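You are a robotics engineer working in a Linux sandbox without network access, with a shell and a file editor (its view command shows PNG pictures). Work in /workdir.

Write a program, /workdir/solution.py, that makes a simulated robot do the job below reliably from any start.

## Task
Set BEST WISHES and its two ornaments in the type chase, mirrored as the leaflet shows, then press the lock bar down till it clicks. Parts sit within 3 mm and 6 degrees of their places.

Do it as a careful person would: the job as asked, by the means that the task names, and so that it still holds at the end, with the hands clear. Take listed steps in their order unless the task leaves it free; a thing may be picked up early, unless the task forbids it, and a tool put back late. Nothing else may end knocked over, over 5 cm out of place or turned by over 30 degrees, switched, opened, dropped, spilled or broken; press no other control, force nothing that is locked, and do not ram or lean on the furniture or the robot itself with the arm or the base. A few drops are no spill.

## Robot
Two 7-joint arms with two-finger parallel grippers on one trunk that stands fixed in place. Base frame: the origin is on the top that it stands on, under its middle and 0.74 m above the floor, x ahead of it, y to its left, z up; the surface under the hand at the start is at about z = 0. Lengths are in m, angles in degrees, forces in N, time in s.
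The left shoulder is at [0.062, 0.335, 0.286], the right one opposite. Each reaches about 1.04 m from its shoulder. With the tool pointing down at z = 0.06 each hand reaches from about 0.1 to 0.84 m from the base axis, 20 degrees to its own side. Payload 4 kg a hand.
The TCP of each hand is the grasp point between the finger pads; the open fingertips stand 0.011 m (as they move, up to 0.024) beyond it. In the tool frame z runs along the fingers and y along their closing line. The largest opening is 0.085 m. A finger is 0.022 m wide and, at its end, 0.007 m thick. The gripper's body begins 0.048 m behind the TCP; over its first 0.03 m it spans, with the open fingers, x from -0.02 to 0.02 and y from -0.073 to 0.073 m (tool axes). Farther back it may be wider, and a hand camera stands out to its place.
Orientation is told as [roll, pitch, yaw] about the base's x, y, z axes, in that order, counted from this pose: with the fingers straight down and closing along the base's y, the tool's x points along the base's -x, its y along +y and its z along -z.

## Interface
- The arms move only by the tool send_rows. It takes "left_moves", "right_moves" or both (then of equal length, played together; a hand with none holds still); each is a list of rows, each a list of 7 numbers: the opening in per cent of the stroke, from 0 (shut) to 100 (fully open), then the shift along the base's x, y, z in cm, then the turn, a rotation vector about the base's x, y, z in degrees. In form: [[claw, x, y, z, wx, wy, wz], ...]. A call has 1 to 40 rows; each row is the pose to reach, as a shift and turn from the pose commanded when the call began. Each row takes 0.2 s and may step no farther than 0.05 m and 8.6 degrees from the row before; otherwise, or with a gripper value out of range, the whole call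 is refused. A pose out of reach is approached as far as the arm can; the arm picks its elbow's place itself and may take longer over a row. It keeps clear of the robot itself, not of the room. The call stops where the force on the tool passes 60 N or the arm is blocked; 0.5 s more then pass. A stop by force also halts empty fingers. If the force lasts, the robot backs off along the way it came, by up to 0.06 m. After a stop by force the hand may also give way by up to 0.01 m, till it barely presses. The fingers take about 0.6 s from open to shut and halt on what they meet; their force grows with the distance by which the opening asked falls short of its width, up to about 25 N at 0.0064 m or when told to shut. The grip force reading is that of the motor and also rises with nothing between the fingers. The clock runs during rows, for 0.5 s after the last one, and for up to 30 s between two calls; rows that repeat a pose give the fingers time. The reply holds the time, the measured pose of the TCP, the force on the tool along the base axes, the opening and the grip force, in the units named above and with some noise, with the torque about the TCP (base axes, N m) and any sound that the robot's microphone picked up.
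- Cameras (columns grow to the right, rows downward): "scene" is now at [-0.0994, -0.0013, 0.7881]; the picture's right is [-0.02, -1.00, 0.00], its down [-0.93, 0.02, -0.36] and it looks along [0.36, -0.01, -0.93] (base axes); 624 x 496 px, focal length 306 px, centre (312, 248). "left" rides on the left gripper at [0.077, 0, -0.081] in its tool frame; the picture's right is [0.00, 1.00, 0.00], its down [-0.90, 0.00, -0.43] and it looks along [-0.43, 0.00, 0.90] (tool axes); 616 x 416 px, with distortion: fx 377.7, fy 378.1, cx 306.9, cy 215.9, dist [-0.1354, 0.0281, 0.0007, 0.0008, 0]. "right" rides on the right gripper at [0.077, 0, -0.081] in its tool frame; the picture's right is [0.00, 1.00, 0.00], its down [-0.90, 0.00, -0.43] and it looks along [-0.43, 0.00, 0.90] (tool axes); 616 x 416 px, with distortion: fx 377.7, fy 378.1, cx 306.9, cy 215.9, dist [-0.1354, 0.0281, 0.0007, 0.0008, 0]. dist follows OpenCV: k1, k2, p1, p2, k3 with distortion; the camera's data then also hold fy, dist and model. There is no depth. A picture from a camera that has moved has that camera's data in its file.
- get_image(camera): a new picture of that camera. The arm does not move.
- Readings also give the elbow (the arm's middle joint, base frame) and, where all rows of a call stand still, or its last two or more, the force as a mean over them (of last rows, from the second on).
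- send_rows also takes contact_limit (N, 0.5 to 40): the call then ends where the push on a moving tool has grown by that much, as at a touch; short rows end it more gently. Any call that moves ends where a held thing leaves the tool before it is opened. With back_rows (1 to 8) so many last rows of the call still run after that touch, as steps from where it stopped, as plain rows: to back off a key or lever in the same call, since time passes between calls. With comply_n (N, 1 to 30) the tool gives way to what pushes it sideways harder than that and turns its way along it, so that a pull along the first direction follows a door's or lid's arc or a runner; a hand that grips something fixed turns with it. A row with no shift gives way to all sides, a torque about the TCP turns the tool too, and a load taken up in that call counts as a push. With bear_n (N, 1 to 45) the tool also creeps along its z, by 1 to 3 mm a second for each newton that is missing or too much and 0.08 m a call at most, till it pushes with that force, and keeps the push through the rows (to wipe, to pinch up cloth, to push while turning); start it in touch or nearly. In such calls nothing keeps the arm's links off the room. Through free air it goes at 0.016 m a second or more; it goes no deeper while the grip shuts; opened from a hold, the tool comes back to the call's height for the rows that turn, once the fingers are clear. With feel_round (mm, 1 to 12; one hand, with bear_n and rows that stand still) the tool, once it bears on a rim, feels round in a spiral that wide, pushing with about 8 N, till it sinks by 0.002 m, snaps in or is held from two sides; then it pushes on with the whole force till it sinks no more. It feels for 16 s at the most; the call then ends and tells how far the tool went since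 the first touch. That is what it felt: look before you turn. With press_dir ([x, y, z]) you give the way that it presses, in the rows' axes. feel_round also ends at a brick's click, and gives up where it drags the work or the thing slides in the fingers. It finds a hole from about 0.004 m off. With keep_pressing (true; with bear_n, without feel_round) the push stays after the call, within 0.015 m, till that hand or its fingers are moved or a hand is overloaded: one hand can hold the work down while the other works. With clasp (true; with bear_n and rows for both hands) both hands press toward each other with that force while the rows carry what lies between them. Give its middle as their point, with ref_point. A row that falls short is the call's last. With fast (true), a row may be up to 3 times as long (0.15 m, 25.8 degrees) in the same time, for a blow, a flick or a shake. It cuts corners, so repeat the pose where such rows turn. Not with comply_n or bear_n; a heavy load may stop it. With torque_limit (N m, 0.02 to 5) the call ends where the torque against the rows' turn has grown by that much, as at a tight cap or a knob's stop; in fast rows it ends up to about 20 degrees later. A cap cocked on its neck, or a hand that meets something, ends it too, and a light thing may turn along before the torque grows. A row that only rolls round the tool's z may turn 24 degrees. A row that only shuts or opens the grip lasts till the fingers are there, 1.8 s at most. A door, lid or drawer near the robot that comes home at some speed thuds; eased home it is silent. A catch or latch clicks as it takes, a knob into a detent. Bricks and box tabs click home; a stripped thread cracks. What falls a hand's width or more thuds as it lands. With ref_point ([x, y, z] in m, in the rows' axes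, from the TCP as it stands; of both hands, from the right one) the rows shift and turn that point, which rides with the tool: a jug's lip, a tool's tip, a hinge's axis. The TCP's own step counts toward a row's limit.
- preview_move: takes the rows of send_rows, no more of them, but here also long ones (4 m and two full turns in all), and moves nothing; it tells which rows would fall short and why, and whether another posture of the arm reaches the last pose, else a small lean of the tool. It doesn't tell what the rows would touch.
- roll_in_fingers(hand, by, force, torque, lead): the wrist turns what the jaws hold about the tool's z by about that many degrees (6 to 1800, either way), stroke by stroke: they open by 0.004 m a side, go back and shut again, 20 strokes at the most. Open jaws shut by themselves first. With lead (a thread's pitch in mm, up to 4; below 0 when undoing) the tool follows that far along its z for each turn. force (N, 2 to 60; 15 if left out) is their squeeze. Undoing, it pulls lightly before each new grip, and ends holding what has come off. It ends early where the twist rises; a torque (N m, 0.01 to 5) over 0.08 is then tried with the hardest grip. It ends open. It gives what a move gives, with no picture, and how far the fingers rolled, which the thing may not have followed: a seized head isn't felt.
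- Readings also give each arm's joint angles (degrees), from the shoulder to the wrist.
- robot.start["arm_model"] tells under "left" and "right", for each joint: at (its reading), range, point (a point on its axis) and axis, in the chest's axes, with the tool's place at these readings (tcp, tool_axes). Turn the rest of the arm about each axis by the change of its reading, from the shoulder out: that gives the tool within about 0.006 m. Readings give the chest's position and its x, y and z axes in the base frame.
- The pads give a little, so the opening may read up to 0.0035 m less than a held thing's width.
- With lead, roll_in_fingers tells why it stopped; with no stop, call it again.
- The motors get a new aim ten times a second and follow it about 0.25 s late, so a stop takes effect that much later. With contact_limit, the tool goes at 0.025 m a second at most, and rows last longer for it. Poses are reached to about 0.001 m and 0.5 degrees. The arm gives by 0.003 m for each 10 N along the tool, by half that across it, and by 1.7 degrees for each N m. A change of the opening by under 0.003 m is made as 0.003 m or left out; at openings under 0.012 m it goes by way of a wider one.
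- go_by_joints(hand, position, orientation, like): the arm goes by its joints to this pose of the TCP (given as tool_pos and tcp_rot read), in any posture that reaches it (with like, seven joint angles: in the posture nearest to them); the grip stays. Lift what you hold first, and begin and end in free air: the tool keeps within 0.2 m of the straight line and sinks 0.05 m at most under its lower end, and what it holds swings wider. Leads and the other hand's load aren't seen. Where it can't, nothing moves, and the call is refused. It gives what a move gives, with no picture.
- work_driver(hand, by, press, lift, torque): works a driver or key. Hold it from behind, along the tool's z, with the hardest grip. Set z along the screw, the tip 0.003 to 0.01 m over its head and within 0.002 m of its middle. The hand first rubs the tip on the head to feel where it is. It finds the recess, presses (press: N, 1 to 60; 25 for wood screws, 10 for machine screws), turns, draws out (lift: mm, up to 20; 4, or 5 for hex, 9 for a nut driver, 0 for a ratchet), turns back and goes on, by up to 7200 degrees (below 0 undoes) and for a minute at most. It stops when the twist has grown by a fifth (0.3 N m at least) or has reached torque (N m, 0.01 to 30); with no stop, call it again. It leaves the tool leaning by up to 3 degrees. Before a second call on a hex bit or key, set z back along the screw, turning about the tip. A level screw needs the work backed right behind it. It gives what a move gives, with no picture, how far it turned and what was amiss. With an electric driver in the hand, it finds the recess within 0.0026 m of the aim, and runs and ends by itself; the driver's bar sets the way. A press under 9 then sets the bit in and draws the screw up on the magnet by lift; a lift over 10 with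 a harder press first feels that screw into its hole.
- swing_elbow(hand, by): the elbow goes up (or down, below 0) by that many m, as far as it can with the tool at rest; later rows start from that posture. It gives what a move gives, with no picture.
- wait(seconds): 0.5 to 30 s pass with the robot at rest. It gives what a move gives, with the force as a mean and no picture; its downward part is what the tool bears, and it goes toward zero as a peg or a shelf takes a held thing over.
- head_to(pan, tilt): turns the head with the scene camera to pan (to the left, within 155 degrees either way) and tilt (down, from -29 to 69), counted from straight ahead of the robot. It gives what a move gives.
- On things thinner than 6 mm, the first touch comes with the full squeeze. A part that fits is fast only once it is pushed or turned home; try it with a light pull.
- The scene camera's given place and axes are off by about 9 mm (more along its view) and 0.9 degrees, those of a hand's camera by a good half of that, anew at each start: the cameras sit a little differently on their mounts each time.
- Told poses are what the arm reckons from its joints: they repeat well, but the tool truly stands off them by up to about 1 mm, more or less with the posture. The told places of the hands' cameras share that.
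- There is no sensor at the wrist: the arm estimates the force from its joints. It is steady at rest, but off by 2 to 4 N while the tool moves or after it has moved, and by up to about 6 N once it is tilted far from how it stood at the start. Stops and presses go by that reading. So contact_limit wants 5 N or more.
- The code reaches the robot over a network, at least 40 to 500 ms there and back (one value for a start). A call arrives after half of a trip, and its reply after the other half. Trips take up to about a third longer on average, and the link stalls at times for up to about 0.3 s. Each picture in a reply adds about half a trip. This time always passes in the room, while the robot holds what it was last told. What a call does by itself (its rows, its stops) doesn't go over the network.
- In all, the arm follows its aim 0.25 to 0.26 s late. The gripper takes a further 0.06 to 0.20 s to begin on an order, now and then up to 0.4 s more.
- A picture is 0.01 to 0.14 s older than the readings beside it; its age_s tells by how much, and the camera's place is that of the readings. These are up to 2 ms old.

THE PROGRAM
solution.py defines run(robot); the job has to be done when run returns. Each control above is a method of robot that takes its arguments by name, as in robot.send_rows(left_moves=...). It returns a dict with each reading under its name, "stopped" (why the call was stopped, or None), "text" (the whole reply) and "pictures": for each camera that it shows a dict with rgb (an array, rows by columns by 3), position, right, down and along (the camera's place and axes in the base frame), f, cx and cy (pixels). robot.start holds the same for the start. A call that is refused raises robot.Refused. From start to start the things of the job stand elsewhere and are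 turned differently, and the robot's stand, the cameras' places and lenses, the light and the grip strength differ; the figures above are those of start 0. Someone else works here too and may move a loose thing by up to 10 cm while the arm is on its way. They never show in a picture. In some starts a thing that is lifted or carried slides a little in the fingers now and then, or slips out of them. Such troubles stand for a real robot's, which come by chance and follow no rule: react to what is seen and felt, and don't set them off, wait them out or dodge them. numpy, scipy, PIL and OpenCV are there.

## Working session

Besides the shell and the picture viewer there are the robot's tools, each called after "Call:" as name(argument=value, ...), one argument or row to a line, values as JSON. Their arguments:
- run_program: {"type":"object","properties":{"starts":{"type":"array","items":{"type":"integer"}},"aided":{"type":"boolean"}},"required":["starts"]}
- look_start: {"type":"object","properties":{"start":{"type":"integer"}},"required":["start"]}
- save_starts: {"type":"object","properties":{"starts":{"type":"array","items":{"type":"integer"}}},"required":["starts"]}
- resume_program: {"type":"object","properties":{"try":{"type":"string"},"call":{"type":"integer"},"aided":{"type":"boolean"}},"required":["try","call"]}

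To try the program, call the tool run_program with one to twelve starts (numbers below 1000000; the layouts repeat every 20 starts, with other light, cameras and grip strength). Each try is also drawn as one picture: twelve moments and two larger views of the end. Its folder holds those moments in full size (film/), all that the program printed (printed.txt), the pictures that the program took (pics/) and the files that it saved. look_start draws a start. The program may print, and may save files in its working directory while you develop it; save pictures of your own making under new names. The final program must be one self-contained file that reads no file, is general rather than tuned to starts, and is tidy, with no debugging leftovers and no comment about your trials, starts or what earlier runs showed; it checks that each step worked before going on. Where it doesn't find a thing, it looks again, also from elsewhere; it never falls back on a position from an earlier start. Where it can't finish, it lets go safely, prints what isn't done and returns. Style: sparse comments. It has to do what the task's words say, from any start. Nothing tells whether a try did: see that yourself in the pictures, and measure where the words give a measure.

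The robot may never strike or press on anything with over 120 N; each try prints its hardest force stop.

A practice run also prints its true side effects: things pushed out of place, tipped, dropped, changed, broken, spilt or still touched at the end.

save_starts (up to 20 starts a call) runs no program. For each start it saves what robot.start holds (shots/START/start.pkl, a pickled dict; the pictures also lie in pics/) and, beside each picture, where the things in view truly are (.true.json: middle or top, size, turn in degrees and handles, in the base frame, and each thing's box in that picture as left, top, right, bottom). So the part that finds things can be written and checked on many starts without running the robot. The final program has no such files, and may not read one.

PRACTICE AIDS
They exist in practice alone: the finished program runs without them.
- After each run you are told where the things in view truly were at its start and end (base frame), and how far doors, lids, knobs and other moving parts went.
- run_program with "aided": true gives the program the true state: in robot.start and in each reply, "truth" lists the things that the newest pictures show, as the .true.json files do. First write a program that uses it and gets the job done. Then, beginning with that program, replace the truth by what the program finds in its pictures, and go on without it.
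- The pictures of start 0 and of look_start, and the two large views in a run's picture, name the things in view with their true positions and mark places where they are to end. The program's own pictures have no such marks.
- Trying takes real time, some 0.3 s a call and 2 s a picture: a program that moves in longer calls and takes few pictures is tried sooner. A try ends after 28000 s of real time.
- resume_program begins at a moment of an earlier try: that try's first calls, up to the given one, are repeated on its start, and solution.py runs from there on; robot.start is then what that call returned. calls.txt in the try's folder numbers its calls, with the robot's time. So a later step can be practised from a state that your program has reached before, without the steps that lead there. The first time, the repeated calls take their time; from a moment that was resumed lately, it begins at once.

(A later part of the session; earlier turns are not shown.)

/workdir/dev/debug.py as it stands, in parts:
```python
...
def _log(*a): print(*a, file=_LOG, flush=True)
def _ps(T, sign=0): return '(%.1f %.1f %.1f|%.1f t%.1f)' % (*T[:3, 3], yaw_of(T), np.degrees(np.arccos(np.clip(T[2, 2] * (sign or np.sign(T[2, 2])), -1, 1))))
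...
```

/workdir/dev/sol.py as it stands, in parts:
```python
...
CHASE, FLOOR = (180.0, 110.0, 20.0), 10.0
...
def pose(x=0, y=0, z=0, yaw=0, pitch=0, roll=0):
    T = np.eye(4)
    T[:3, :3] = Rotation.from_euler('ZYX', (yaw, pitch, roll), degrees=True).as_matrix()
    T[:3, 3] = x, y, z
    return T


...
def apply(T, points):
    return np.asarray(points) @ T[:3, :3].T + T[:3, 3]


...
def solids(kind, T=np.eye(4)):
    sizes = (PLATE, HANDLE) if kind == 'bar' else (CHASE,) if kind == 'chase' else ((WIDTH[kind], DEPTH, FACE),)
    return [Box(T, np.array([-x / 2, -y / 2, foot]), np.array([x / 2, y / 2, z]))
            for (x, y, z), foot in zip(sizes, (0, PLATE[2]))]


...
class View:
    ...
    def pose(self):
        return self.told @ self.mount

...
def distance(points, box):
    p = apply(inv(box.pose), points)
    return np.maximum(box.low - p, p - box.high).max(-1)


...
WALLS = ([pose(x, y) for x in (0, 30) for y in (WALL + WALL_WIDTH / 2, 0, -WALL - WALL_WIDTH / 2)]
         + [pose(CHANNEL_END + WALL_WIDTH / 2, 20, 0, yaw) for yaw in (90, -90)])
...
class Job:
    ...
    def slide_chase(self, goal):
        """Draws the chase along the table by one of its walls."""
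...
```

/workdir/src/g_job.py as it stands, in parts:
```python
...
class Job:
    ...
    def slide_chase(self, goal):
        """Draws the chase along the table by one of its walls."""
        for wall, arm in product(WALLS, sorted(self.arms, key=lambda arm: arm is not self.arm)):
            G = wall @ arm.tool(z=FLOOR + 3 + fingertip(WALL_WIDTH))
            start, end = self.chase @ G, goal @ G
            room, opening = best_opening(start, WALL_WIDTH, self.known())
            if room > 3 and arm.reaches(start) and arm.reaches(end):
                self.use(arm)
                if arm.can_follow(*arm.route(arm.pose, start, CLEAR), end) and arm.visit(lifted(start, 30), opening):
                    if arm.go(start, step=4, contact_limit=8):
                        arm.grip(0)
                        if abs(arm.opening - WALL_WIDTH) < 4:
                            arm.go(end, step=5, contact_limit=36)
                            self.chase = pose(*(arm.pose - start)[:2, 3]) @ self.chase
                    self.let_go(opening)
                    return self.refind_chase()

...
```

Call:
resume_program(
  try="021_start73530",
  call=23,
  aided=true,
)

```text
start 73530: the program ran to its end; ended at 509 s after 289 calls; force stops 0; side effects: none; picture: runs/023_start73530/film.png
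truly, at the start (base frame, m): type chase middle [0.224, 0.145, 0.01], turned -101.0 degrees; heart ornament block middle [0.275, -0.125, 0.016], turned -90.0 degrees; letter t block middle [0.202, 0.352, 0.016], turned -87.0 degrees; letter s block middle [0.205, -0.23, 0.016], turned -90.0 degrees; letter e block middle [0.275, 0.302, 0.016], turned -87.0 degrees; letter b block middle [0.199, 0.406, 0.016], turned -87.0 degrees; daisy ornament block middle [0.275, -0.18, 0.016], turned -90.0 degrees; letter s block middle [0.272, 0.356, 0.016], turned -87.0 degrees; letter e block middle [0.275, -0.23, 0.016], turned -90.0 degrees; letter h block middle [0.205, -0.125, 0.016], turned -90.0 degrees; letter s block middle [0.269, 0.41, 0.016], turned -87.0 degrees; letter i block middle [0.205, 0.298, 0.016], turned -87.0 degrees; letter w block middle [0.205, -0.18, 0.016], turned -90.0 degrees; lock bar middle [0.24, -0.274, 0.02], turned -90.0 degrees; type leaflet middle [0.491, 0.047, 0.133], turned -83.0 degrees; linen tub middle [0.35, -0.47, 0.035], turned -90.0 degrees
truly, at the end (base frame, m): type chase middle [0.199, 0.158, 0.01], turned -98.0 degrees; heart ornament block middle [0.23, 0.214, 0.022], turned -98.0 degrees; letter t block middle [0.227, 0.194, 0.022], turned -98.0 degrees; letter s block middle [0.224, 0.176, 0.022], turned -98.0 degrees; letter e block middle [0.221, 0.157, 0.022], turned -99.0 degrees; letter b block middle [0.219, 0.139, 0.022], turned -99.0 degrees; daisy ornament block middle [0.216, 0.117, 0.022], turned -99.0 degrees; letter s block middle [0.185, 0.222, 0.022], turned -98.0 degrees; letter e block middle [0.182, 0.204, 0.022], turned -98.0 degrees; letter h block middle [0.179, 0.184, 0.022], turned -98.0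 degrees; letter s block middle [0.176, 0.164, 0.022], turned -98.0 degrees; letter i block middle [0.174, 0.148, 0.022], turned -98.0 degrees; letter w block middle [0.171, 0.127, 0.022], turned -98.0 degrees; lock bar middle [0.19, 0.097, 0.026], turned -98.0 degrees
The forme is set and the bar has clicked.
```

```bash
cd /workdir; grep -E "SLID|ROUNDABOUT|PREVIEW|stopped|SEEK" runs/023_start73530/log.txt | cut -c1-260; grep -A8 "^SLIDE" runs/023_start73530/log.txt | cut -c1-220 | head -30
```

```text
SLIDE (126.1 166.8 0.0|-98.6 t0.0) -> (206.1 156.8 0.0|-98.6 t0.0)
SLID right (196.8 157.2 0.0|-98.3 t0.0)
   198 insert<set_part (223.6 183.8 45.3|81.8 t0.3) n9 e [-0.1  0.4  0.5] F [0.3 2.1 1.4] w24.8 ['stopped in row 9 (right hand): the force on the tool changed by as much as was asked; the commanded pose now l']
   490 insert<set_part (189.2 95.3 49.1|-98.5 t1.4) n9 e [0.1 0.  2.1] F [-0.8  1.5 -1.6] w40.0 ['stopped in row 9 (left hand): the force on the tool changed by as much as was asked; the commanded pose now li']
SLIDE (126.1 166.8 0.0|-98.6 t0.0) -> (206.1 156.8 0.0|-98.6 t0.0)
   132 stand_by<use<slide_chase (259.8 -309.8 169.9|-90.3 t18.1) n2 e [-0.   0.3  0.4] F [ 0.9  0.8 -1.2] w85.3 
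   145 visit<slide_chase<keep_chase_in_reach (171.4 159.4 67.0|81.6 t0.2) n8 e [ 0.3 -0.6 -0.6] F [ 1.   1.8 -1.3] w35.2 
   147 slide_chase<keep_chase_in_reach<set_part (171.2 159.7 37.4|81.3 t0.0) n9 e [ 0.1 -0.3 -0.2] F [ 0.5  3.5 -0.7] w35.2 
   148 grip<slide_chase<keep_chase_in_reach (169.9 160.2 37.9|81.3 t0.2) n1 e [-1.3  0.5  0.5] F [-2.5  3.8  0.8] w18.8 
   153 slide_chase<keep_chase_in_reach<set_part (242.2 151.3 39.2|81.7 t1.0) n18 e [-8.9  1.3  1.7] F [-13.7   2.3   1.7] w18.8 
   155 grip<let_go<slide_chase (242.2 151.3 39.2|81.7 t1.0) n1 e [0. 0. 0.] F [ 0.   1.3 -0.5] w34.8 
   156 let_go<slide_chase<keep_chase_in_reach (252.7 150.0 72.9|81.2 t0.2) n4 e [ 9.9 -1.2 -1.3] F [ 0.2  2.5 -1. ] w34.8 
REFIND_CHASE
```

View /workdir/runs/023_start73530/film.png

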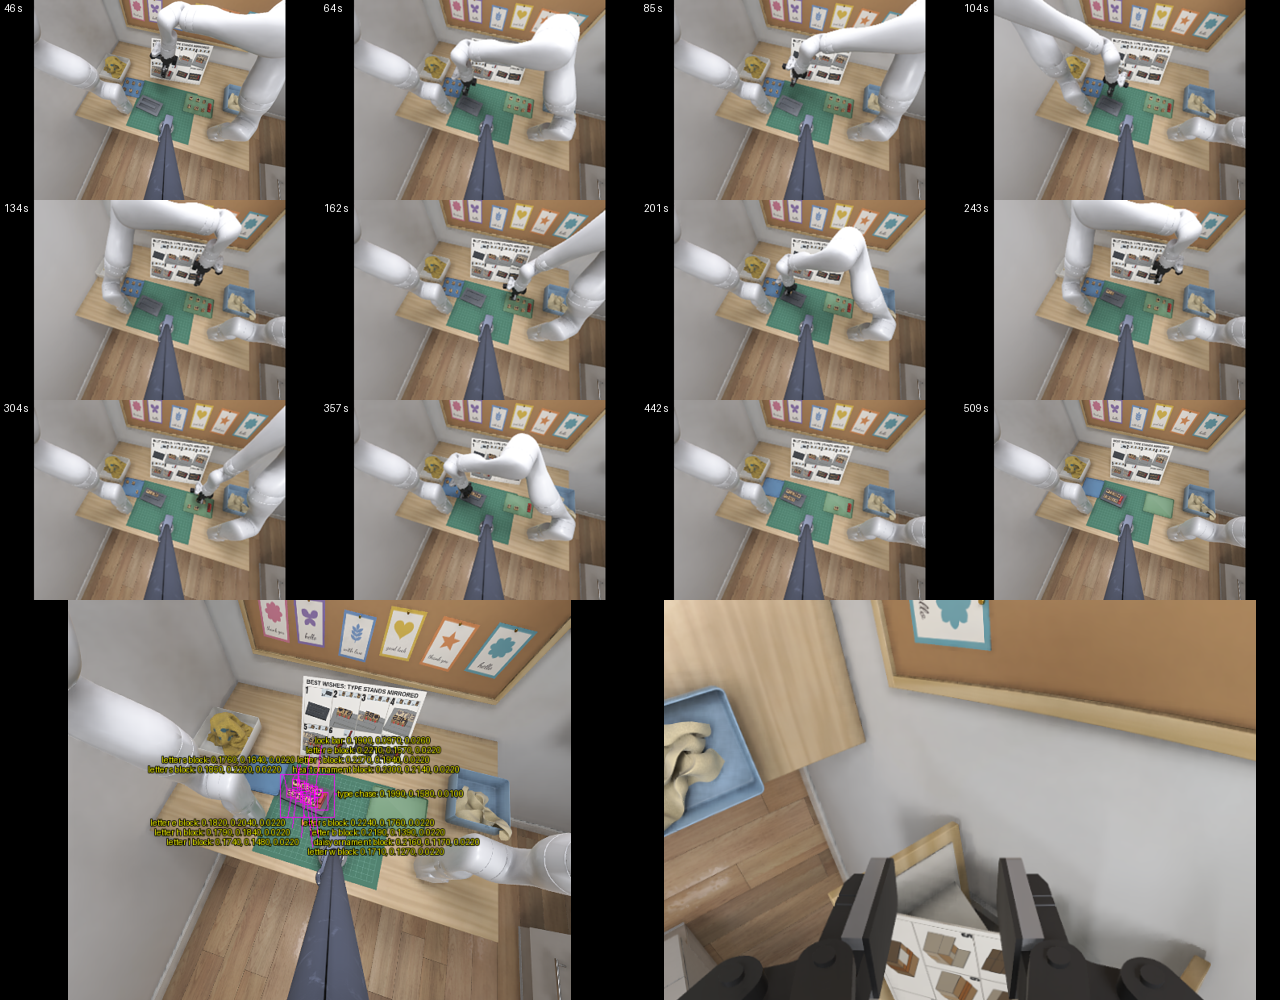

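```bash
cd /workdir; cat > dev/drop4.py <<'EOF'

# ======== stress test: the chase dragged on purpose, unknown to the program ========
_sp = Job.set_part; _ST = {}
def _sp2(self, part, place):
    if not _ST:
        rng = _ST['rng'] = np.random.default_rng(int(abs(self.chase[0, 3] * 100)))
        _ST['k'] = int(rng.choice([0, 0, 1, 3, 6, 9, 12]))
    if len(self.done) == _ST['k']:
        rng, old = _ST['rng'], self.chase
        things = [(x, y, FLOOR) for x, y in self.homes]
        for _ in range(300):
            a = np.pi + rng.uniform(-1.2, 1.2)
            X = pose(105 * np.cos(a), 105 * np.sin(a)) @ old
            if distance(things, *solids('chase', X)).min() > 45 and min(distance((x, y, 10), *solids('chase', X)) - r for x, y, r in ((0, 0, 60), (62, 335, 85), (62, -335, 85))) > 0: break
        else: X = None
        _log('DRAG at', len(self.done), _ps(old), '->', X is not None and _ps(X))
        if X is not None:
            self.slide_chase(X)
            _log('DRAGGED', _ps(self.chase)); self.chase = old
    return _sp(self, part, place)
Job.set_part = _sp2
EOF
cat > dev/stress4.sh <<'EOF'
#!/bin/bash
cd /workdir; dev/build.sh; cat dev/sol.py dev/debug.py dev/drop4.py > solution.py
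EOF
chmod +x dev/stress4.sh; dev/stress4.sh; grep -n "^def distance" -A12 src/c_vision.py src/d_strays.py; cat dev/ev.sh
```

```text
src/d_strays.py:41:def distance(points, box):
src/d_strays.py-42-    p = apply(inv(box.pose), points)
src/d_strays.py-43-    return np.maximum(box.low - p, p - box.high).max(-1)
src/d_strays.py-44-
src/d_strays.py-45-
src/d_strays.py-46-def clearance(points, boxes, floor=0):
src/d_strays.py-47-    return np.min([points[..., 2] - floor] + [distance(points, box) for box in boxes], axis=(0, -1))
src/d_strays.py-48-
src/d_strays.py-49-
src/d_strays.py-50-def nearby(boxes, point, within):
src/d_strays.py-51-    return [box for box in boxes if distance(point, box) < within]
src/d_strays.py-52-
src/d_strays.py-53-
#!/bin/bash
for d in "$@"; do echo "== $d"; grep -E "^(DROP|EXAMINE|GIVE|REFIND|PUT_BACK|real)|ROUNDABOUT|visit.*out of reach|put_down.*out of reach|leant|heard.*(thud|crack)|stopped" $d/log.txt | grep -v "changed by as much" | cut -c1-${W:-190}; done
```

Call:
run_program(
  starts=[2,3,8,9,12,15,17,6],
  aided=true,
)

```text
start 2: the program ran to its end; ended at 499 s after 308 calls; force stops 0; side effects: none; picture: runs/024_start2/film.png
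truly, at the start (base frame, m): type chase middle [0.233, 0.049, 0.01], turned -104.0 degrees; heart ornament block middle [0.275, -0.225, 0.016], turned -90.0 degrees; letter t block middle [0.205, 0.257, 0.016], turned -90.0 degrees; letter s block middle [0.205, -0.33, 0.016], turned -90.0 degrees; letter e block middle [0.275, 0.203, 0.016], turned -90.0 degrees; letter b block middle [0.205, 0.311, 0.016], turned -90.0 degrees; daisy ornament block middle [0.275, -0.28, 0.016], turned -90.0 degrees; letter s block middle [0.275, 0.257, 0.016], turned -90.0 degrees; letter e block middle [0.275, -0.33, 0.016], turned -90.0 degrees; letter h block middle [0.205, -0.225, 0.016], turned -90.0 degrees; letter s block middle [0.275, 0.311, 0.016], turned -90.0 degrees; letter i block middle [0.205, 0.203, 0.016], turned -90.0 degrees; letter w block middle [0.205, -0.28, 0.016], turned -90.0 degrees; lock bar middle [0.24, -0.374, 0.02], turned -90.0 degrees; type leaflet middle [0.496, -0.028, 0.133], turned -85.0 degrees; linen tub middle [0.35, -0.57, 0.035], turned -90.0 degrees
truly, at the end (base frame, m): type chase middle [0.183, -0.023, 0.01], turned -102.0 degrees; heart ornament block middle [0.219, 0.03, 0.022], turned -102.0 degrees; letter t block middle [0.214, 0.011, 0.022], turned -102.0 degrees; letter s block middle [0.21, -0.007, 0.022], turned -102.0 degrees; letter e block middle [0.206, -0.025, 0.022], turned -102.0 degrees; letter b block middle [0.202, -0.044, 0.022], turned -102.0 degrees; daisy ornament block middle [0.198, -0.065, 0.022], turned -102.0 degrees; letter s block middle [0.173, 0.042, 0.022], turned -102.0 degrees; letter e block middle [0.169, 0.024, 0.022], turned -102.0 degrees; letter h block middle [0.165, 0.004, 0.022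], turned -102.0 degrees; letter s block middle [0.161, -0.016, 0.022], turned -102.0 degrees; letter i block middle [0.158, -0.031, 0.022], turned -102.0 degrees; letter w block middle [0.153, -0.052, 0.022], turned -102.0 degrees; lock bar middle [0.17, -0.083, 0.026], turned -102.0 degrees
The forme is set and the bar has clicked.

start 3: the program ran to its end; ended at 504 s after 342 calls; force stops 0; side effects: none; picture: runs/024_start3/film.png
truly, at the start (base frame, m): type chase middle [0.233, 0.084, 0.01], turned -62.0 degrees; heart ornament block middle [0.275, -0.175, 0.016], turned -90.0 degrees; letter t block middle [0.205, 0.307, 0.016], turned -90.0 degrees; letter s block middle [0.205, -0.28, 0.016], turned -90.0 degrees; letter e block middle [0.275, 0.253, 0.016], turned -90.0 degrees; letter b block middle [0.205, 0.361, 0.016], turned -90.0 degrees; daisy ornament block middle [0.275, -0.23, 0.016], turned -90.0 degrees; letter s block middle [0.275, 0.307, 0.016], turned -90.0 degrees; letter e block middle [0.275, -0.28, 0.016], turned -90.0 degrees; letter h block middle [0.205, -0.175, 0.016], turned -90.0 degrees; letter s block middle [0.275, 0.361, 0.016], turned -90.0 degrees; letter i block middle [0.205, 0.253, 0.016], turned -90.0 degrees; letter w block middle [0.205, -0.23, 0.016], turned -90.0 degrees; lock bar middle [0.24, -0.324, 0.02], turned -90.0 degrees; type leaflet middle [0.505, 0.005, 0.133], turned -90.0 degrees; cream napkin middle [0.313, -0.531, 0.028], its own corners [[0.417, -0.483, 0.015], [0.416, -0.555, 0.005], [0.216, -0.599, 0.049], [0.282, -0.457, 0.005]], 28% lying open
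truly, at the end (base frame, m): type chase middle [0.226, 0.085, 0.01], turned -62.0 degrees; heart ornament block middle [0.217, 0.148, 0.022], turned -62.0 degrees; letter t block middle [0.227, 0.131, 0.022], turned -62.0 degrees; letter s block middle [0.236, 0.114, 0.022], turned -62.0 degrees; letter e block middle [0.245, 0.098, 0.022], turned -62.0 degrees; letter b block middle [0.254, 0.082, 0.022], turned -62.0 degrees; daisy ornament block middle [0.263, 0.063, 0.022], turned -62.0 degrees; letter s block middle [0.177, 0.128, 0.022], turned -62.0 degrees; letter e block middle [0.185, 0.112, 0.022], turned -62.0 degrees; letter h block middle [0.194, 0.094, 0.022], turned -62.0 degrees; letter s block middle [0.204, 0.076, 0.022], turned -62.0 degrees; letter i block middle [0.211, 0.062, 0.022], turned -62.0 degrees; letter w block middle [0.221, 0.044, 0.022], turned -62.0 degrees; lock bar middle [0.255, 0.031, 0.026], turned -62.0 degrees
The forme is set and the bar has clicked.

start 8: the program ran to its end; ended at 448 s after 325 calls; force stops 0; side effects: none; picture: runs/024_start8/film.png
truly, at the start (base frame, m): type chase middle [0.205, 0.155, 0.01], turned -98.0 degrees; heart ornament block middle [0.275, -0.125, 0.016], turned -90.0 degrees; letter t block middle [0.206, 0.356, 0.016], turned -93.0 degrees; letter s block middle [0.205, -0.23, 0.016], turned -90.0 degrees; letter e block middle [0.274, 0.299, 0.016], turned -93.0 degrees; letter b block middle [0.209, 0.41, 0.016], turned -93.0 degrees; daisy ornament block middle [0.275, -0.18, 0.016], turned -90.0 degrees; letter s block middle [0.276, 0.353, 0.016], turned -93.0 degrees; letter e block middle [0.275, -0.23, 0.016], turned -90.0 degrees;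 letter h block middle [0.205, -0.125, 0.016], turned -90.0 degrees; letter s block middle [0.279, 0.407, 0.016], turned -93.0 degrees; letter i block middle [0.204, 0.303, 0.016], turned -93.0 degrees; letter w block middle [0.205, -0.18, 0.016], turned -90.0 degrees; lock bar middle [0.24, -0.274, 0.02], turned -90.0 degrees; type leaflet middle [0.501, 0.041, 0.133], turned -90.0 degrees; linen tub middle [0.35, -0.47, 0.035], turned -90.0 degrees
truly, at the end (base frame, m): type chase middle [0.194, 0.149, 0.01], turned -98.0 degrees; heart ornament block middle [0.225, 0.205, 0.022], turned -98.0 degrees; letter t block middle [0.222, 0.185, 0.022], turned -98.0 degrees; letter s block middle [0.22, 0.167, 0.022], turned -98.0 degrees; letter e block middle [0.217, 0.149, 0.022], turned -98.0 degrees; letter b block middle [0.214, 0.13, 0.022], turned -98.0 degrees; daisy ornament block middle [0.211, 0.109, 0.022], turned -98.0 degrees; letter s block middle [0.18, 0.213, 0.022], turned -98.0 degrees; letter e block middle [0.177, 0.195, 0.022], turned -98.0 degrees; letter h block middle [0.174, 0.175, 0.022], turned -98.0 degrees; letter s block middle [0.171, 0.155, 0.022], turned -98.0 degrees; letter i block middle [0.169, 0.139, 0.022], turned -98.0 degrees; letter w block middle [0.166, 0.119, 0.022], turned -98.0 degrees; lock bar middle [0.185, 0.088, 0.026], turned -98.0 degrees
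The forme is set and the bar has clicked.

start 9: the program ran to its end; ended at 486 s after 313 calls; force stops 1, the hardest at 60 N; side effects: none; picture: runs/024_start9/film.png
truly, at the start (base frame, m): type chase middle [0.205, 0.151, 0.01], turned -72.0 degrees; heart ornament block middle [0.275, -0.125, 0.016], turned -90.0 degrees; letter t block middle [0.205, 0.357, 0.016], turned -90.0 degrees; letter s block middle [0.205, -0.23, 0.016], turned -90.0 degrees; letter e block middle [0.275, 0.303, 0.016], turned -90.0 degrees; letter b block middle [0.205, 0.411, 0.016], turned -90.0 degrees; daisy ornament block middle [0.275, -0.18, 0.016], turned -90.0 degrees; letter s block middle [0.275, 0.357, 0.016], turned -90.0 degrees; letter e block middle [0.275, -0.23, 0.016], turned -90.0 degrees; letter h block middle [0.205, -0.125, 0.016], turned -90.0 degrees; letter s block middle [0.275, 0.411, 0.016], turned -90.0 degrees; letter i block middle [0.205, 0.303, 0.016], turned -90.0 degrees; letter w block middle [0.205, -0.18, 0.016], turned -90.0 degrees; lock bar middle [0.24, -0.274, 0.02], turned -90.0 degrees; type leaflet middle [0.493, 0.057, 0.133], turned -89.0 degrees; linen tub middle [0.35, -0.47, 0.035], turned -90.0 degrees
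truly, at the end (base frame, m): type chase middle [0.203, 0.106, 0.01], turned -73.0 degrees; heart ornament block middle [0.207, 0.17, 0.022], turned -73.0 degrees; letter t block middle [0.214, 0.151, 0.022], turned -73.0 degrees; letter s block middle [0.219, 0.133, 0.022], turned -73.0 degrees; letter e block middle [0.224, 0.115, 0.022], turned -73.0 degrees; letter b block middle [0.229, 0.097, 0.022], turned -73.0 degrees; daisy ornament block middle [0.236, 0.077, 0.022], turned -73.0 degrees; letter s block middle [0.163, 0.158, 0.022], turned -73.0 degrees; letter e block middle [0.169, 0.141, 0.022], turned -73.0 degrees; letter h block middle [0.174, 0.122, 0.022], turned -73.0 degrees; letter s block middle [0.18, 0.102, 0.022], turned -74.0 degrees; letter i block middle [0.184, 0.087, 0.022], turned -74.0 degrees; letter w block middle [0.191, 0.066, 0.022], turned -74.0 degrees; lock bar middle [0.22, 0.047, 0.026], turned -73.0 degrees
The forme is set and the bar has clicked.

start 12: the program ran to its end; ended at 409 s after 304 calls; force stops 0; side effects: none; picture: runs/024_start12/film.png
truly, at the start (base frame, m): type chase middle [0.237, 0.151, 0.01], turned -97.0 degrees; heart ornament block middle [0.272, -0.123, 0.016], turned -87.0 degrees; letter t block middle [0.205, 0.357, 0.016], turned -90.0 degrees; letter s block middle [0.208, -0.231, 0.016], turned -87.0 degrees; letter e block middle [0.275, 0.303, 0.016], turned -90.0 degrees; letter b block middle [0.205, 0.411, 0.016], turned -90.0 degrees; daisy ornament block middle [0.275, -0.178, 0.016], turned -87.0 degrees; letter s block middle [0.275, 0.357, 0.016], turned -90.0 degrees; letter e block middle [0.278, -0.227, 0.016], turned -87.0 degrees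; letter h block middle [0.202, -0.127, 0.016], turned -87.0 degrees; letter s block middle [0.275, 0.411, 0.016], turned -90.0 degrees; letter i block middle [0.205, 0.303, 0.016], turned -90.0 degrees; letter w block middle [0.205, -0.181, 0.016], turned -87.0 degrees; lock bar middle [0.245, -0.273, 0.02], turned -87.0 degrees; type leaflet middle [0.505, 0.048, 0.133], turned -75.0 degrees; linen tub middle [0.35, -0.47, 0.035], turned -90.0 degrees
truly, at the end (base frame, m): type chase middle [0.202, 0.128, 0.01], turned -96.0 degrees; heart ornament block middle [0.231, 0.186, 0.022], turned -96.0 degrees; letter t block middle [0.229, 0.166, 0.022], turned -96.0 degrees; letter s block middle [0.227, 0.147, 0.022], turned -96.0 degrees; letter e block middle [0.225, 0.129, 0.022], turned -96.0 degrees; letter b block middle [0.224, 0.11, 0.022], turned -96.0 degrees; daisy ornament block middle [0.221, 0.089, 0.022], turned -96.0 degrees; letter s block middle [0.186, 0.192, 0.022], turned -96.0 degrees; letter e block middle [0.184, 0.174, 0.022], turned -96.0 degrees; letter h block middle [0.182, 0.154, 0.022], turned -96.0 degrees; letter s block middle [0.18, 0.134, 0.022], turned -96.0 degrees; letter i block middle [0.178, 0.118, 0.022], turned -97.0 degrees; letter w block middle [0.176, 0.097, 0.022], turned -96.0 degrees; lock bar middle [0.196, 0.067, 0.026], turned -96.0 degrees
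The forme is set and the bar has clicked.

start 15: the program ran to its end; ended at 435 s after 283 calls; force stops 0; side effects: none; picture: runs/024_start15/film.png
truly, at the start (base frame, m): type chase middle [0.22, 0.146, 0.01], turned -98.0 degrees; heart ornament block middle [0.278, -0.129, 0.016], turned -93.0 degrees; letter t block middle [0.205, 0.357, 0.016], turned -90.0 degrees; letter s block middle [0.203, -0.231, 0.016], turned -93.0 degrees; letter e block middle [0.275, 0.303, 0.016], turned -90.0 degrees; letter b block middle [0.205, 0.411, 0.016], turned -90.0 degrees; daisy ornament block middle [0.276, -0.184, 0.016], turned -93.0 degrees; letter s block middle [0.275, 0.357, 0.016], turned -90.0 degrees; letter e block middle [0.273, -0.234, 0.016], turned -93.0 degrees; letter h block middle [0.209, -0.126, 0.016], turned -93.0 degrees; letter s block middle [0.275, 0.411, 0.016], turned -90.0 degrees; letter i block middle [0.205, 0.303, 0.016], turned -90.0 degrees; letter w block middle [0.206, -0.181, 0.016], turned -93.0 degrees; lock bar middle [0.236, -0.276, 0.02], turned -93.0 degrees; type leaflet middle [0.515, 0.059, 0.133], turned -87.0 degrees; linen tub middle [0.35, -0.47, 0.035], turned -90.0 degrees
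truly, at the end (base frame, m): type chase middle [0.22, 0.146, 0.01], turned -98.0 degrees; heart ornament block middle [0.252, 0.202, 0.022], turned -98.0 degrees; letter t block middle [0.249, 0.182, 0.022], turned -98.0 degrees; letter s block middle [0.246, 0.164, 0.022], turned -98.0 degrees; letter e block middle [0.244, 0.146, 0.022], turned -98.0 degrees; letter b block middle [0.241, 0.127, 0.022], turned -98.0 degrees; daisy ornament block middle [0.238, 0.106, 0.022], turned -98.0 degrees; letter s block middle [0.207, 0.21, 0.022], turned -98.0 degrees; letter e block middle [0.204, 0.192, 0.022], turned -98.0 degrees; letter h block middle [0.201, 0.172, 0.022], turned -98.0 degrees; letter s block middle [0.199, 0.152, 0.022], turned -98.0 degrees; letter i block middle [0.196, 0.136, 0.022], turned -98.0 degrees; letter w block middle [0.193, 0.115, 0.022], turned -98.0 degrees; lock bar middle [0.212, 0.085, 0.026], turned -98.0 degrees
The forme is set and the bar has clicked.

start 17: the program ran to its end; ended at 490 s after 300 calls; force stops 0; side effects: none; picture: runs/024_start17/film.png
truly, at the start (base frame, m): type chase middle [0.242, 0.146, 0.01], turned -94.0 degrees; heart ornament block middle [0.275, -0.125, 0.016], turned -90.0 degrees; letter t block middle [0.205, 0.357, 0.016], turned -90.0 degrees; letter s block middle [0.205, -0.23, 0.016], turned -90.0 degrees; letter e block middle [0.275, 0.303, 0.016], turned -90.0 degrees; letter b block middle [0.205, 0.411, 0.016], turned -90.0 degrees; daisy ornament block middle [0.275, -0.18, 0.016], turned -90.0 degrees; letter s block middle [0.275, 0.357, 0.016], turned -90.0 degrees; letter e block middle [0.275, -0.23, 0.016], turned -90.0 degrees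; letter h block middle [0.205, -0.125, 0.016], turned -90.0 degrees; letter s block middle [0.275, 0.411, 0.016], turned -90.0 degrees; letter i block middle [0.205, 0.303, 0.016], turned -90.0 degrees; letter w block middle [0.205, -0.18, 0.016], turned -90.0 degrees; lock bar middle [0.24, -0.274, 0.02], turned -90.0 degrees; type leaflet middle [0.519, 0.061, 0.133], turned -80.0 degrees; linen tub middle [0.35, -0.47, 0.035], turned -90.0 degrees
truly, at the end (base frame, m): type chase middle [0.188, 0.072, 0.01], turned -95.0 degrees; heart ornament block middle [0.216, 0.13, 0.022], turned -95.0 degrees; letter t block middle [0.214, 0.11, 0.022], turned -95.0 degrees; letter s block middle [0.212, 0.091, 0.022], turned -95.0 degrees; letter e block middle [0.21, 0.073, 0.022], turned -95.0 degrees; letter b block middle [0.209, 0.054, 0.022], turned -95.0 degrees; daisy ornament block middle [0.208, 0.033, 0.022], turned -95.0 degrees; letter s block middle [0.17, 0.135, 0.022], turned -95.0 degrees; letter e block middle [0.169, 0.117, 0.022], turned -95.0 degrees; letter h block middle [0.167, 0.097, 0.022], turned -95.0 degrees; letter s block middle [0.165, 0.077, 0.022], turned -95.0 degrees; letter i block middle [0.164, 0.061, 0.022], turned -95.0 degrees; letter w block middle [0.162, 0.04, 0.022], turned -95.0 degrees; lock bar middle [0.182, 0.011, 0.026], turned -95.0 degrees
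The forme is set and the bar has clicked.

start 6: the program ran to its end; ended at 513 s after 297 calls; force stops 0; side effects: none; picture: runs/024_start6/film.png
truly, at the start (base frame, m): type chase middle [0.293, 0.094, 0.01], turned -82.0 degrees; heart ornament block middle [0.325, -0.175, 0.016], turned -90.0 degrees; letter t block middle [0.255, 0.307, 0.016], turned -90.0 degrees; letter s block middle [0.255, -0.28, 0.016], turned -90.0 degrees; letter e block middle [0.325, 0.253, 0.016], turned -90.0 degrees; letter b block middle [0.255, 0.361, 0.016], turned -90.0 degrees; daisy ornament block middle [0.325, -0.23, 0.016], turned -90.0 degrees; letter s block middle [0.325, 0.307, 0.016], turned -90.0 degrees; letter e block middle [0.325, -0.28, 0.016], turned -90.0 degrees; letter h block middle [0.255, -0.175, 0.016], turned -90.0 degrees; letter s block middle [0.325, 0.361, 0.016], turned -90.0 degrees; letter i block middle [0.255, 0.253, 0.016], turned -90.0 degrees; letter w block middle [0.255, -0.23, 0.016], turned -90.0 degrees; lock bar middle [0.29, -0.324, 0.02], turned -90.0 degrees; type leaflet middle [0.534, 0.016, 0.133], turned -93.0 degrees; linen tub middle [0.4, -0.52, 0.035], turned -90.0 degrees
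truly, at the end (base frame, m): type chase middle [0.199, 0.099, 0.01], turned -83.0 degrees; heart ornament block middle [0.215, 0.161, 0.022], turned -83.0 degrees; letter t block middle [0.218, 0.141, 0.022], turned -83.0 degrees; letter s block middle [0.22, 0.122, 0.022], turned -83.0 degrees; letter e block middle [0.222, 0.104, 0.022], turned -83.0 degrees; letter b block middle [0.225, 0.085, 0.022], turned -83.0 degrees; daisy ornament block middle [0.227, 0.064, 0.022], turned -83.0 degrees; letter s block middle [0.177, 0.099, 0.022], turned -83.0 degrees; letter e block middle [0.171, 0.139, 0.022], turned -83.0 degrees; letter h block middle [0.174, 0.119, 0.022], turned -83.0 degrees; letter s block middle [0.169, 0.157, 0.022], turned -83.0 degrees; letter i block middle [0.179, 0.083, 0.022], turned -83.0 degrees; letter w block middle [0.181, 0.062, 0.022], turned -83.0 degrees; lock bar middle [0.207, 0.038, 0.026], turned -83.0 degrees
The forme is set and the bar has clicked.
```

```bash
cd /workdir; for s in 2 3 8 9 12 15 17 6; do echo "== $s"; grep -E "^(DRAG|SLID|REFIND|PUT_BACK|SEEK)|ROUNDABOUT|stopped" runs/024_start$s/log.txt | grep -v "changed by as much" | cut -c1-250; done
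```

```text
== 2
DRAG at 6 (232.3 49.0 0.0|-104.1 t0.0) -> (176.4 -39.8 0.0|-104.1 t0.0)
SLIDE (232.3 49.0 0.0|-104.1 t0.0) -> (176.4 -39.8 0.0|-104.1 t0.0)
REFIND_CHASE
SLID left (181.8 -23.1 0.0|-102.1 t0.0)
DRAGGED (181.8 -23.1 0.0|-102.1 t0.0)
REFIND_CHASE S
REFIND_CHASE
== 3
   90 align<insert<set_part (228.0 140.3 79.1|-61.8 t1.2) n14 e [ 0.  -0.  -0.3] F [-0.2  0.3  0.3] w0.0 ['stopped in row 14 (left hand): the held thing left the tool; the commanded pose is now the measured one']
PUT_BACK
SEEK heart
DRAG at 1 (230.2 83.9 0.0|-62.0 t0.0) -> (125.2 82.4 0.0|-62.0 t0.0)
SLIDE (230.2 83.9 0.0|-62.0 t0.0) -> (125.2 82.4 0.0|-62.0 t0.0)
REFIND_CHASE
SLID right (133.6 81.0 0.0|-61.6 t0.0)
DRAGGED (133.6 81.0 0.0|-61.6 t0.0)
REFIND_CHASE T
SLIDE (133.8 81.3 0.0|-61.7 t0.0) -> (233.8 81.3 0.0|-61.7 t0.0)
REFIND_CHASE
SLID right (223.1 84.6 0.0|-61.9 t0.0)
REFIND_CHASE
== 8
DRAG at 1 (204.1 153.4 0.0|-98.1 t0.0) -> (99.3 146.4 0.0|-98.1 t0.0)
SLIDE (204.1 153.4 0.0|-98.1 t0.0) -> (99.3 146.4 0.0|-98.1 t0.0)
REFIND_CHASE
SLID right (107.2 149.1 0.0|-98.9 t0.0)
DRAGGED (107.2 149.1 0.0|-98.9 t0.0)
PLAN right span 25.0 opening 41.0 ROUNDABOUT (205.3 352.7 40.5|87.4 t20.0) -> (230.0 -21.0 36.4|90.0 t20.0) part (230.0 -18.4 0.0|-90.0 t0.0)
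SEEK T
REFIND_CHASE T
SLIDE (107.3 149.1 0.0|-98.9 t0.0) -> (207.3 149.1 0.0|-98.9 t0.0)
REFIND_CHASE
SLID right (192.2 147.6 0.0|-98.1 t0.0)
REFIND_CHASE
== 9
DRAG at 0 (206.4 150.3 0.0|-71.8 t0.0) -> (167.8 52.7 0.0|-71.8 t0.0)
SLIDE (206.4 150.3 0.0|-71.8 t0.0) -> (167.8 52.7 0.0|-71.8 t0.0)
   102 slide_chase (223.9 104.6 43.6|108.4 t0.9) n23 e [13.  37.7  6. ] F [1.2 0.3 2.5] w0.0 ['stops so far: 1, the hardest at 60 N', 'stopped in row 16 (right hand): the force on the tool passed its limit at 60 N (the readings are from after th']
REFIND_CHASE
SLID right (184.7 103.1 0.0|-73.5 t0.0)
DRAGGED (184.7 103.1 0.0|-73.5 t0.0)
SEEK heart
REFIND_CHASE heart
SLIDE (185.1 103.3 0.0|-73.5 t0.0) -> (215.1 103.3 0.0|-73.5 t0.0)
REFIND_CHASE
SLID right (204.1 104.7 0.0|-73.2 t0.0)
REFIND_CHASE
== 12
DRAG at 3 (236.8 151.6 0.0|-96.8 t0.0) -> (135.2 125.1 0.0|-96.8 t0.0)
SLIDE (236.8 151.6 0.0|-96.8 t0.0) -> (135.2 125.1 0.0|-96.8 t0.0)
REFIND_CHASE
SLID right (148.4 126.6 0.0|-96.7 t0.0)
DRAGGED (148.4 126.6 0.0|-96.7 t0.0)
REFIND_CHASE E
SLIDE (147.9 126.9 0.0|-96.7 t0.0) -> (207.9 126.9 0.0|-96.7 t0.0)
REFIND_CHASE
SLID right (197.9 128.1 0.0|-96.0 t0.0)
REFIND_CHASE
== 15
DRAG at 6 (220.6 143.6 0.0|-98.2 t0.0) -> (144.3 71.5 0.0|-98.2 t0.0)
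SLIDE (220.6 143.6 0.0|-98.2 t0.0) -> (144.3 71.5 0.0|-98.2 t0.0)
SLID right (220.6 143.6 0.0|-98.2 t0.0)
DRAGGED (220.6 143.6 0.0|-98.2 t0.0)
REFIND_CHASE
== 17
DRAG at 0 (241.3 146.0 0.0|-93.7 t0.0) -> (183.5 58.4 0.0|-93.7 t0.0)
SLIDE (241.3 146.0 0.0|-93.7 t0.0) -> (183.5 58.4 0.0|-93.7 t0.0)
REFIND_CHASE
SLID left (187.2 72.3 0.0|-94.9 t0.0)
DRAGGED (187.2 72.3 0.0|-94.9 t0.0)
REFIND_CHASE heart
REFIND_CHASE
== 6
DRAG at 6 (294.3 97.1 0.0|-81.8 t0.0) -> (189.5 104.0 0.0|-81.8 t0.0)
SLIDE (294.3 97.1 0.0|-81.8 t0.0) -> (189.5 104.0 0.0|-81.8 t0.0)
REFIND_CHASE
SLID right (200.6 101.7 0.0|-82.5 t0.0)
DRAGGED (200.6 101.7 0.0|-82.5 t0.0)
SEEK S
REFIND_CHASE S
REFIND_CHASE
```

View /workdir/runs/024_start9/film.png

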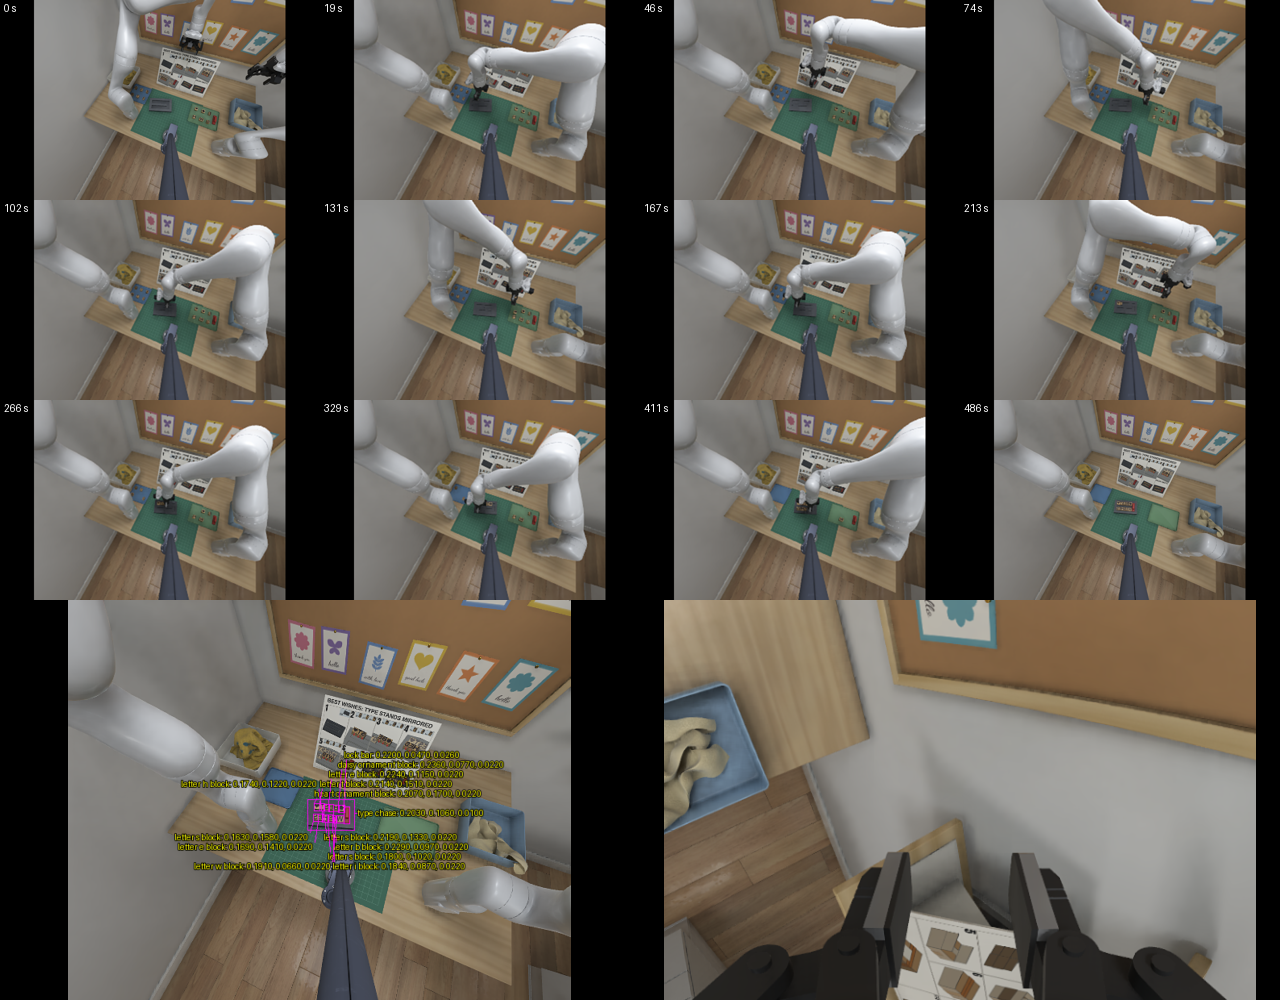

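```bash
cd /workdir; grep -A8 "^SLIDE" runs/024_start9/log.txt | cut -c1-420 | head -12; python3 - <<'EOF'
p='src/g_job.py'; s=open(p).read()
old='''        """Draws the chase along the table by one of its walls."""
        for wall, arm in product(WALLS, sorted(self.arms, key=lambda arm: arm is not self.arm)):
'''
new='''        """Draws the chase along the table, by a wall that lies across the way if it can."""
        heading = apply(inv(self.chase), goal[:3, 3])
        walls = sorted(WALLS, key=lambda wall: -abs(wall[:3, 1] @ heading))
        for wall, arm in product(walls, sorted(self.arms, key=lambda arm: arm is not self.arm)):
'''
assert old in s; open(p,'w').write(s.replace(old,new))
EOF
dev/stress4.sh; grep -n "def chase_solids" -A12 src/*.py
```

```text
SLIDE (206.4 150.3 0.0|-71.8 t0.0) -> (167.8 52.7 0.0|-71.8 t0.0)
   82 stand_by<use<slide_chase (260.1 -309.3 170.8|-90.1 t18.0) n2 e [0.1 0.3 0.3] F [-1.6  1.8  0.7] w85.3 
   95 visit<slide_chase (249.5 164.3 67.4|108.0 t0.5) n7 e [-0.  -0.2 -0.1] F [0.6 0.7 2.1] w35.6 
   97 slide_chase (250.1 164.6 37.7|108.3 t0.1) n9 e [0.6 0.1 0.2] F [ 0.4 -0.5  1.6] w35.6 
   98 grip<slide_chase (250.3 164.7 37.8|108.2 t0.1) n1 e [0.2 0.1 0.1] F [ 1.1 -0.1  2. ] w18.7 
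   102 slide_chase (223.9 104.6 43.6|108.4 t0.9) n23 e [13.  37.7  6. ] F [1.2 0.3 2.5] w0.0 ['stops so far: 1, the hardest at 60 N', 'stopped in row 16 (right hand): the force on the tool passed its limit at 60 N (the readings are from after th']
   103 grip<let_go<slide_chase (223.9 104.6 43.5|108.4 t0.9) n1 e [ 0.   0.  -0.1] F [1.7 0.6 1.6] w34.9 ['stops so far: 1, the hardest at 60 N']
   105 let_go<slide_chase (224.1 104.1 78.7|108.4 t0.9) n4 e [ 0.5 -0.1  0.2] F [1.7 0.6 0.4] w34.9 ['stops so far: 1, the hardest at 60 N']
REFIND_CHASE
--
SLIDE (185.1 103.3 0.0|-73.5 t0.0) -> (215.1 103.3 0.0|-73.5 t0.0)
   170 visit<slide_chase<keep_chase_in_reach (228.7 115.4 67.4|106.3 t0.3) n5 e [-0.  -0.7 -0.2] F [ 0.9 -0.4  1.4] w33.8 ['stops so far: 1, the hardest at 60 N']
src/d_strays.py:34:def chase_solids(T):
src/d_strays.py-35-    x, y, top = CHASE[0] / 2, CHASE[1] / 2, CHASE[2]
src/d_strays.py-36-    spans = ((-x, x, -y, y, FLOOR), (-x, x, WALL, y, top), (-x, x, -y, -WALL, top), (-x, ROW_START, -y, y, top),
src/d_strays.py-37-             (CHANNEL_END, x, -y, y, top), (-x, ROW_END, -RIB, RIB, top))
src/d_strays.py-38-    return [Box(T, np.array([a, c, 0]), np.array([b, d, z])) for a, b, c, d, z in spans]
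src/d_strays.py-39-
src/d_strays.py-40-
src/d_strays.py-41-def distance(points, box):
src/d_strays.py-42-    p = apply(inv(box.pose), points)
src/d_strays.py-43-    return np.maximum(box.low - p, p - box.high).max(-1)
src/d_strays.py-44-
src/d_strays.py-45-
src/d_strays.py-46-def clearance(points, boxes, floor=0):
```

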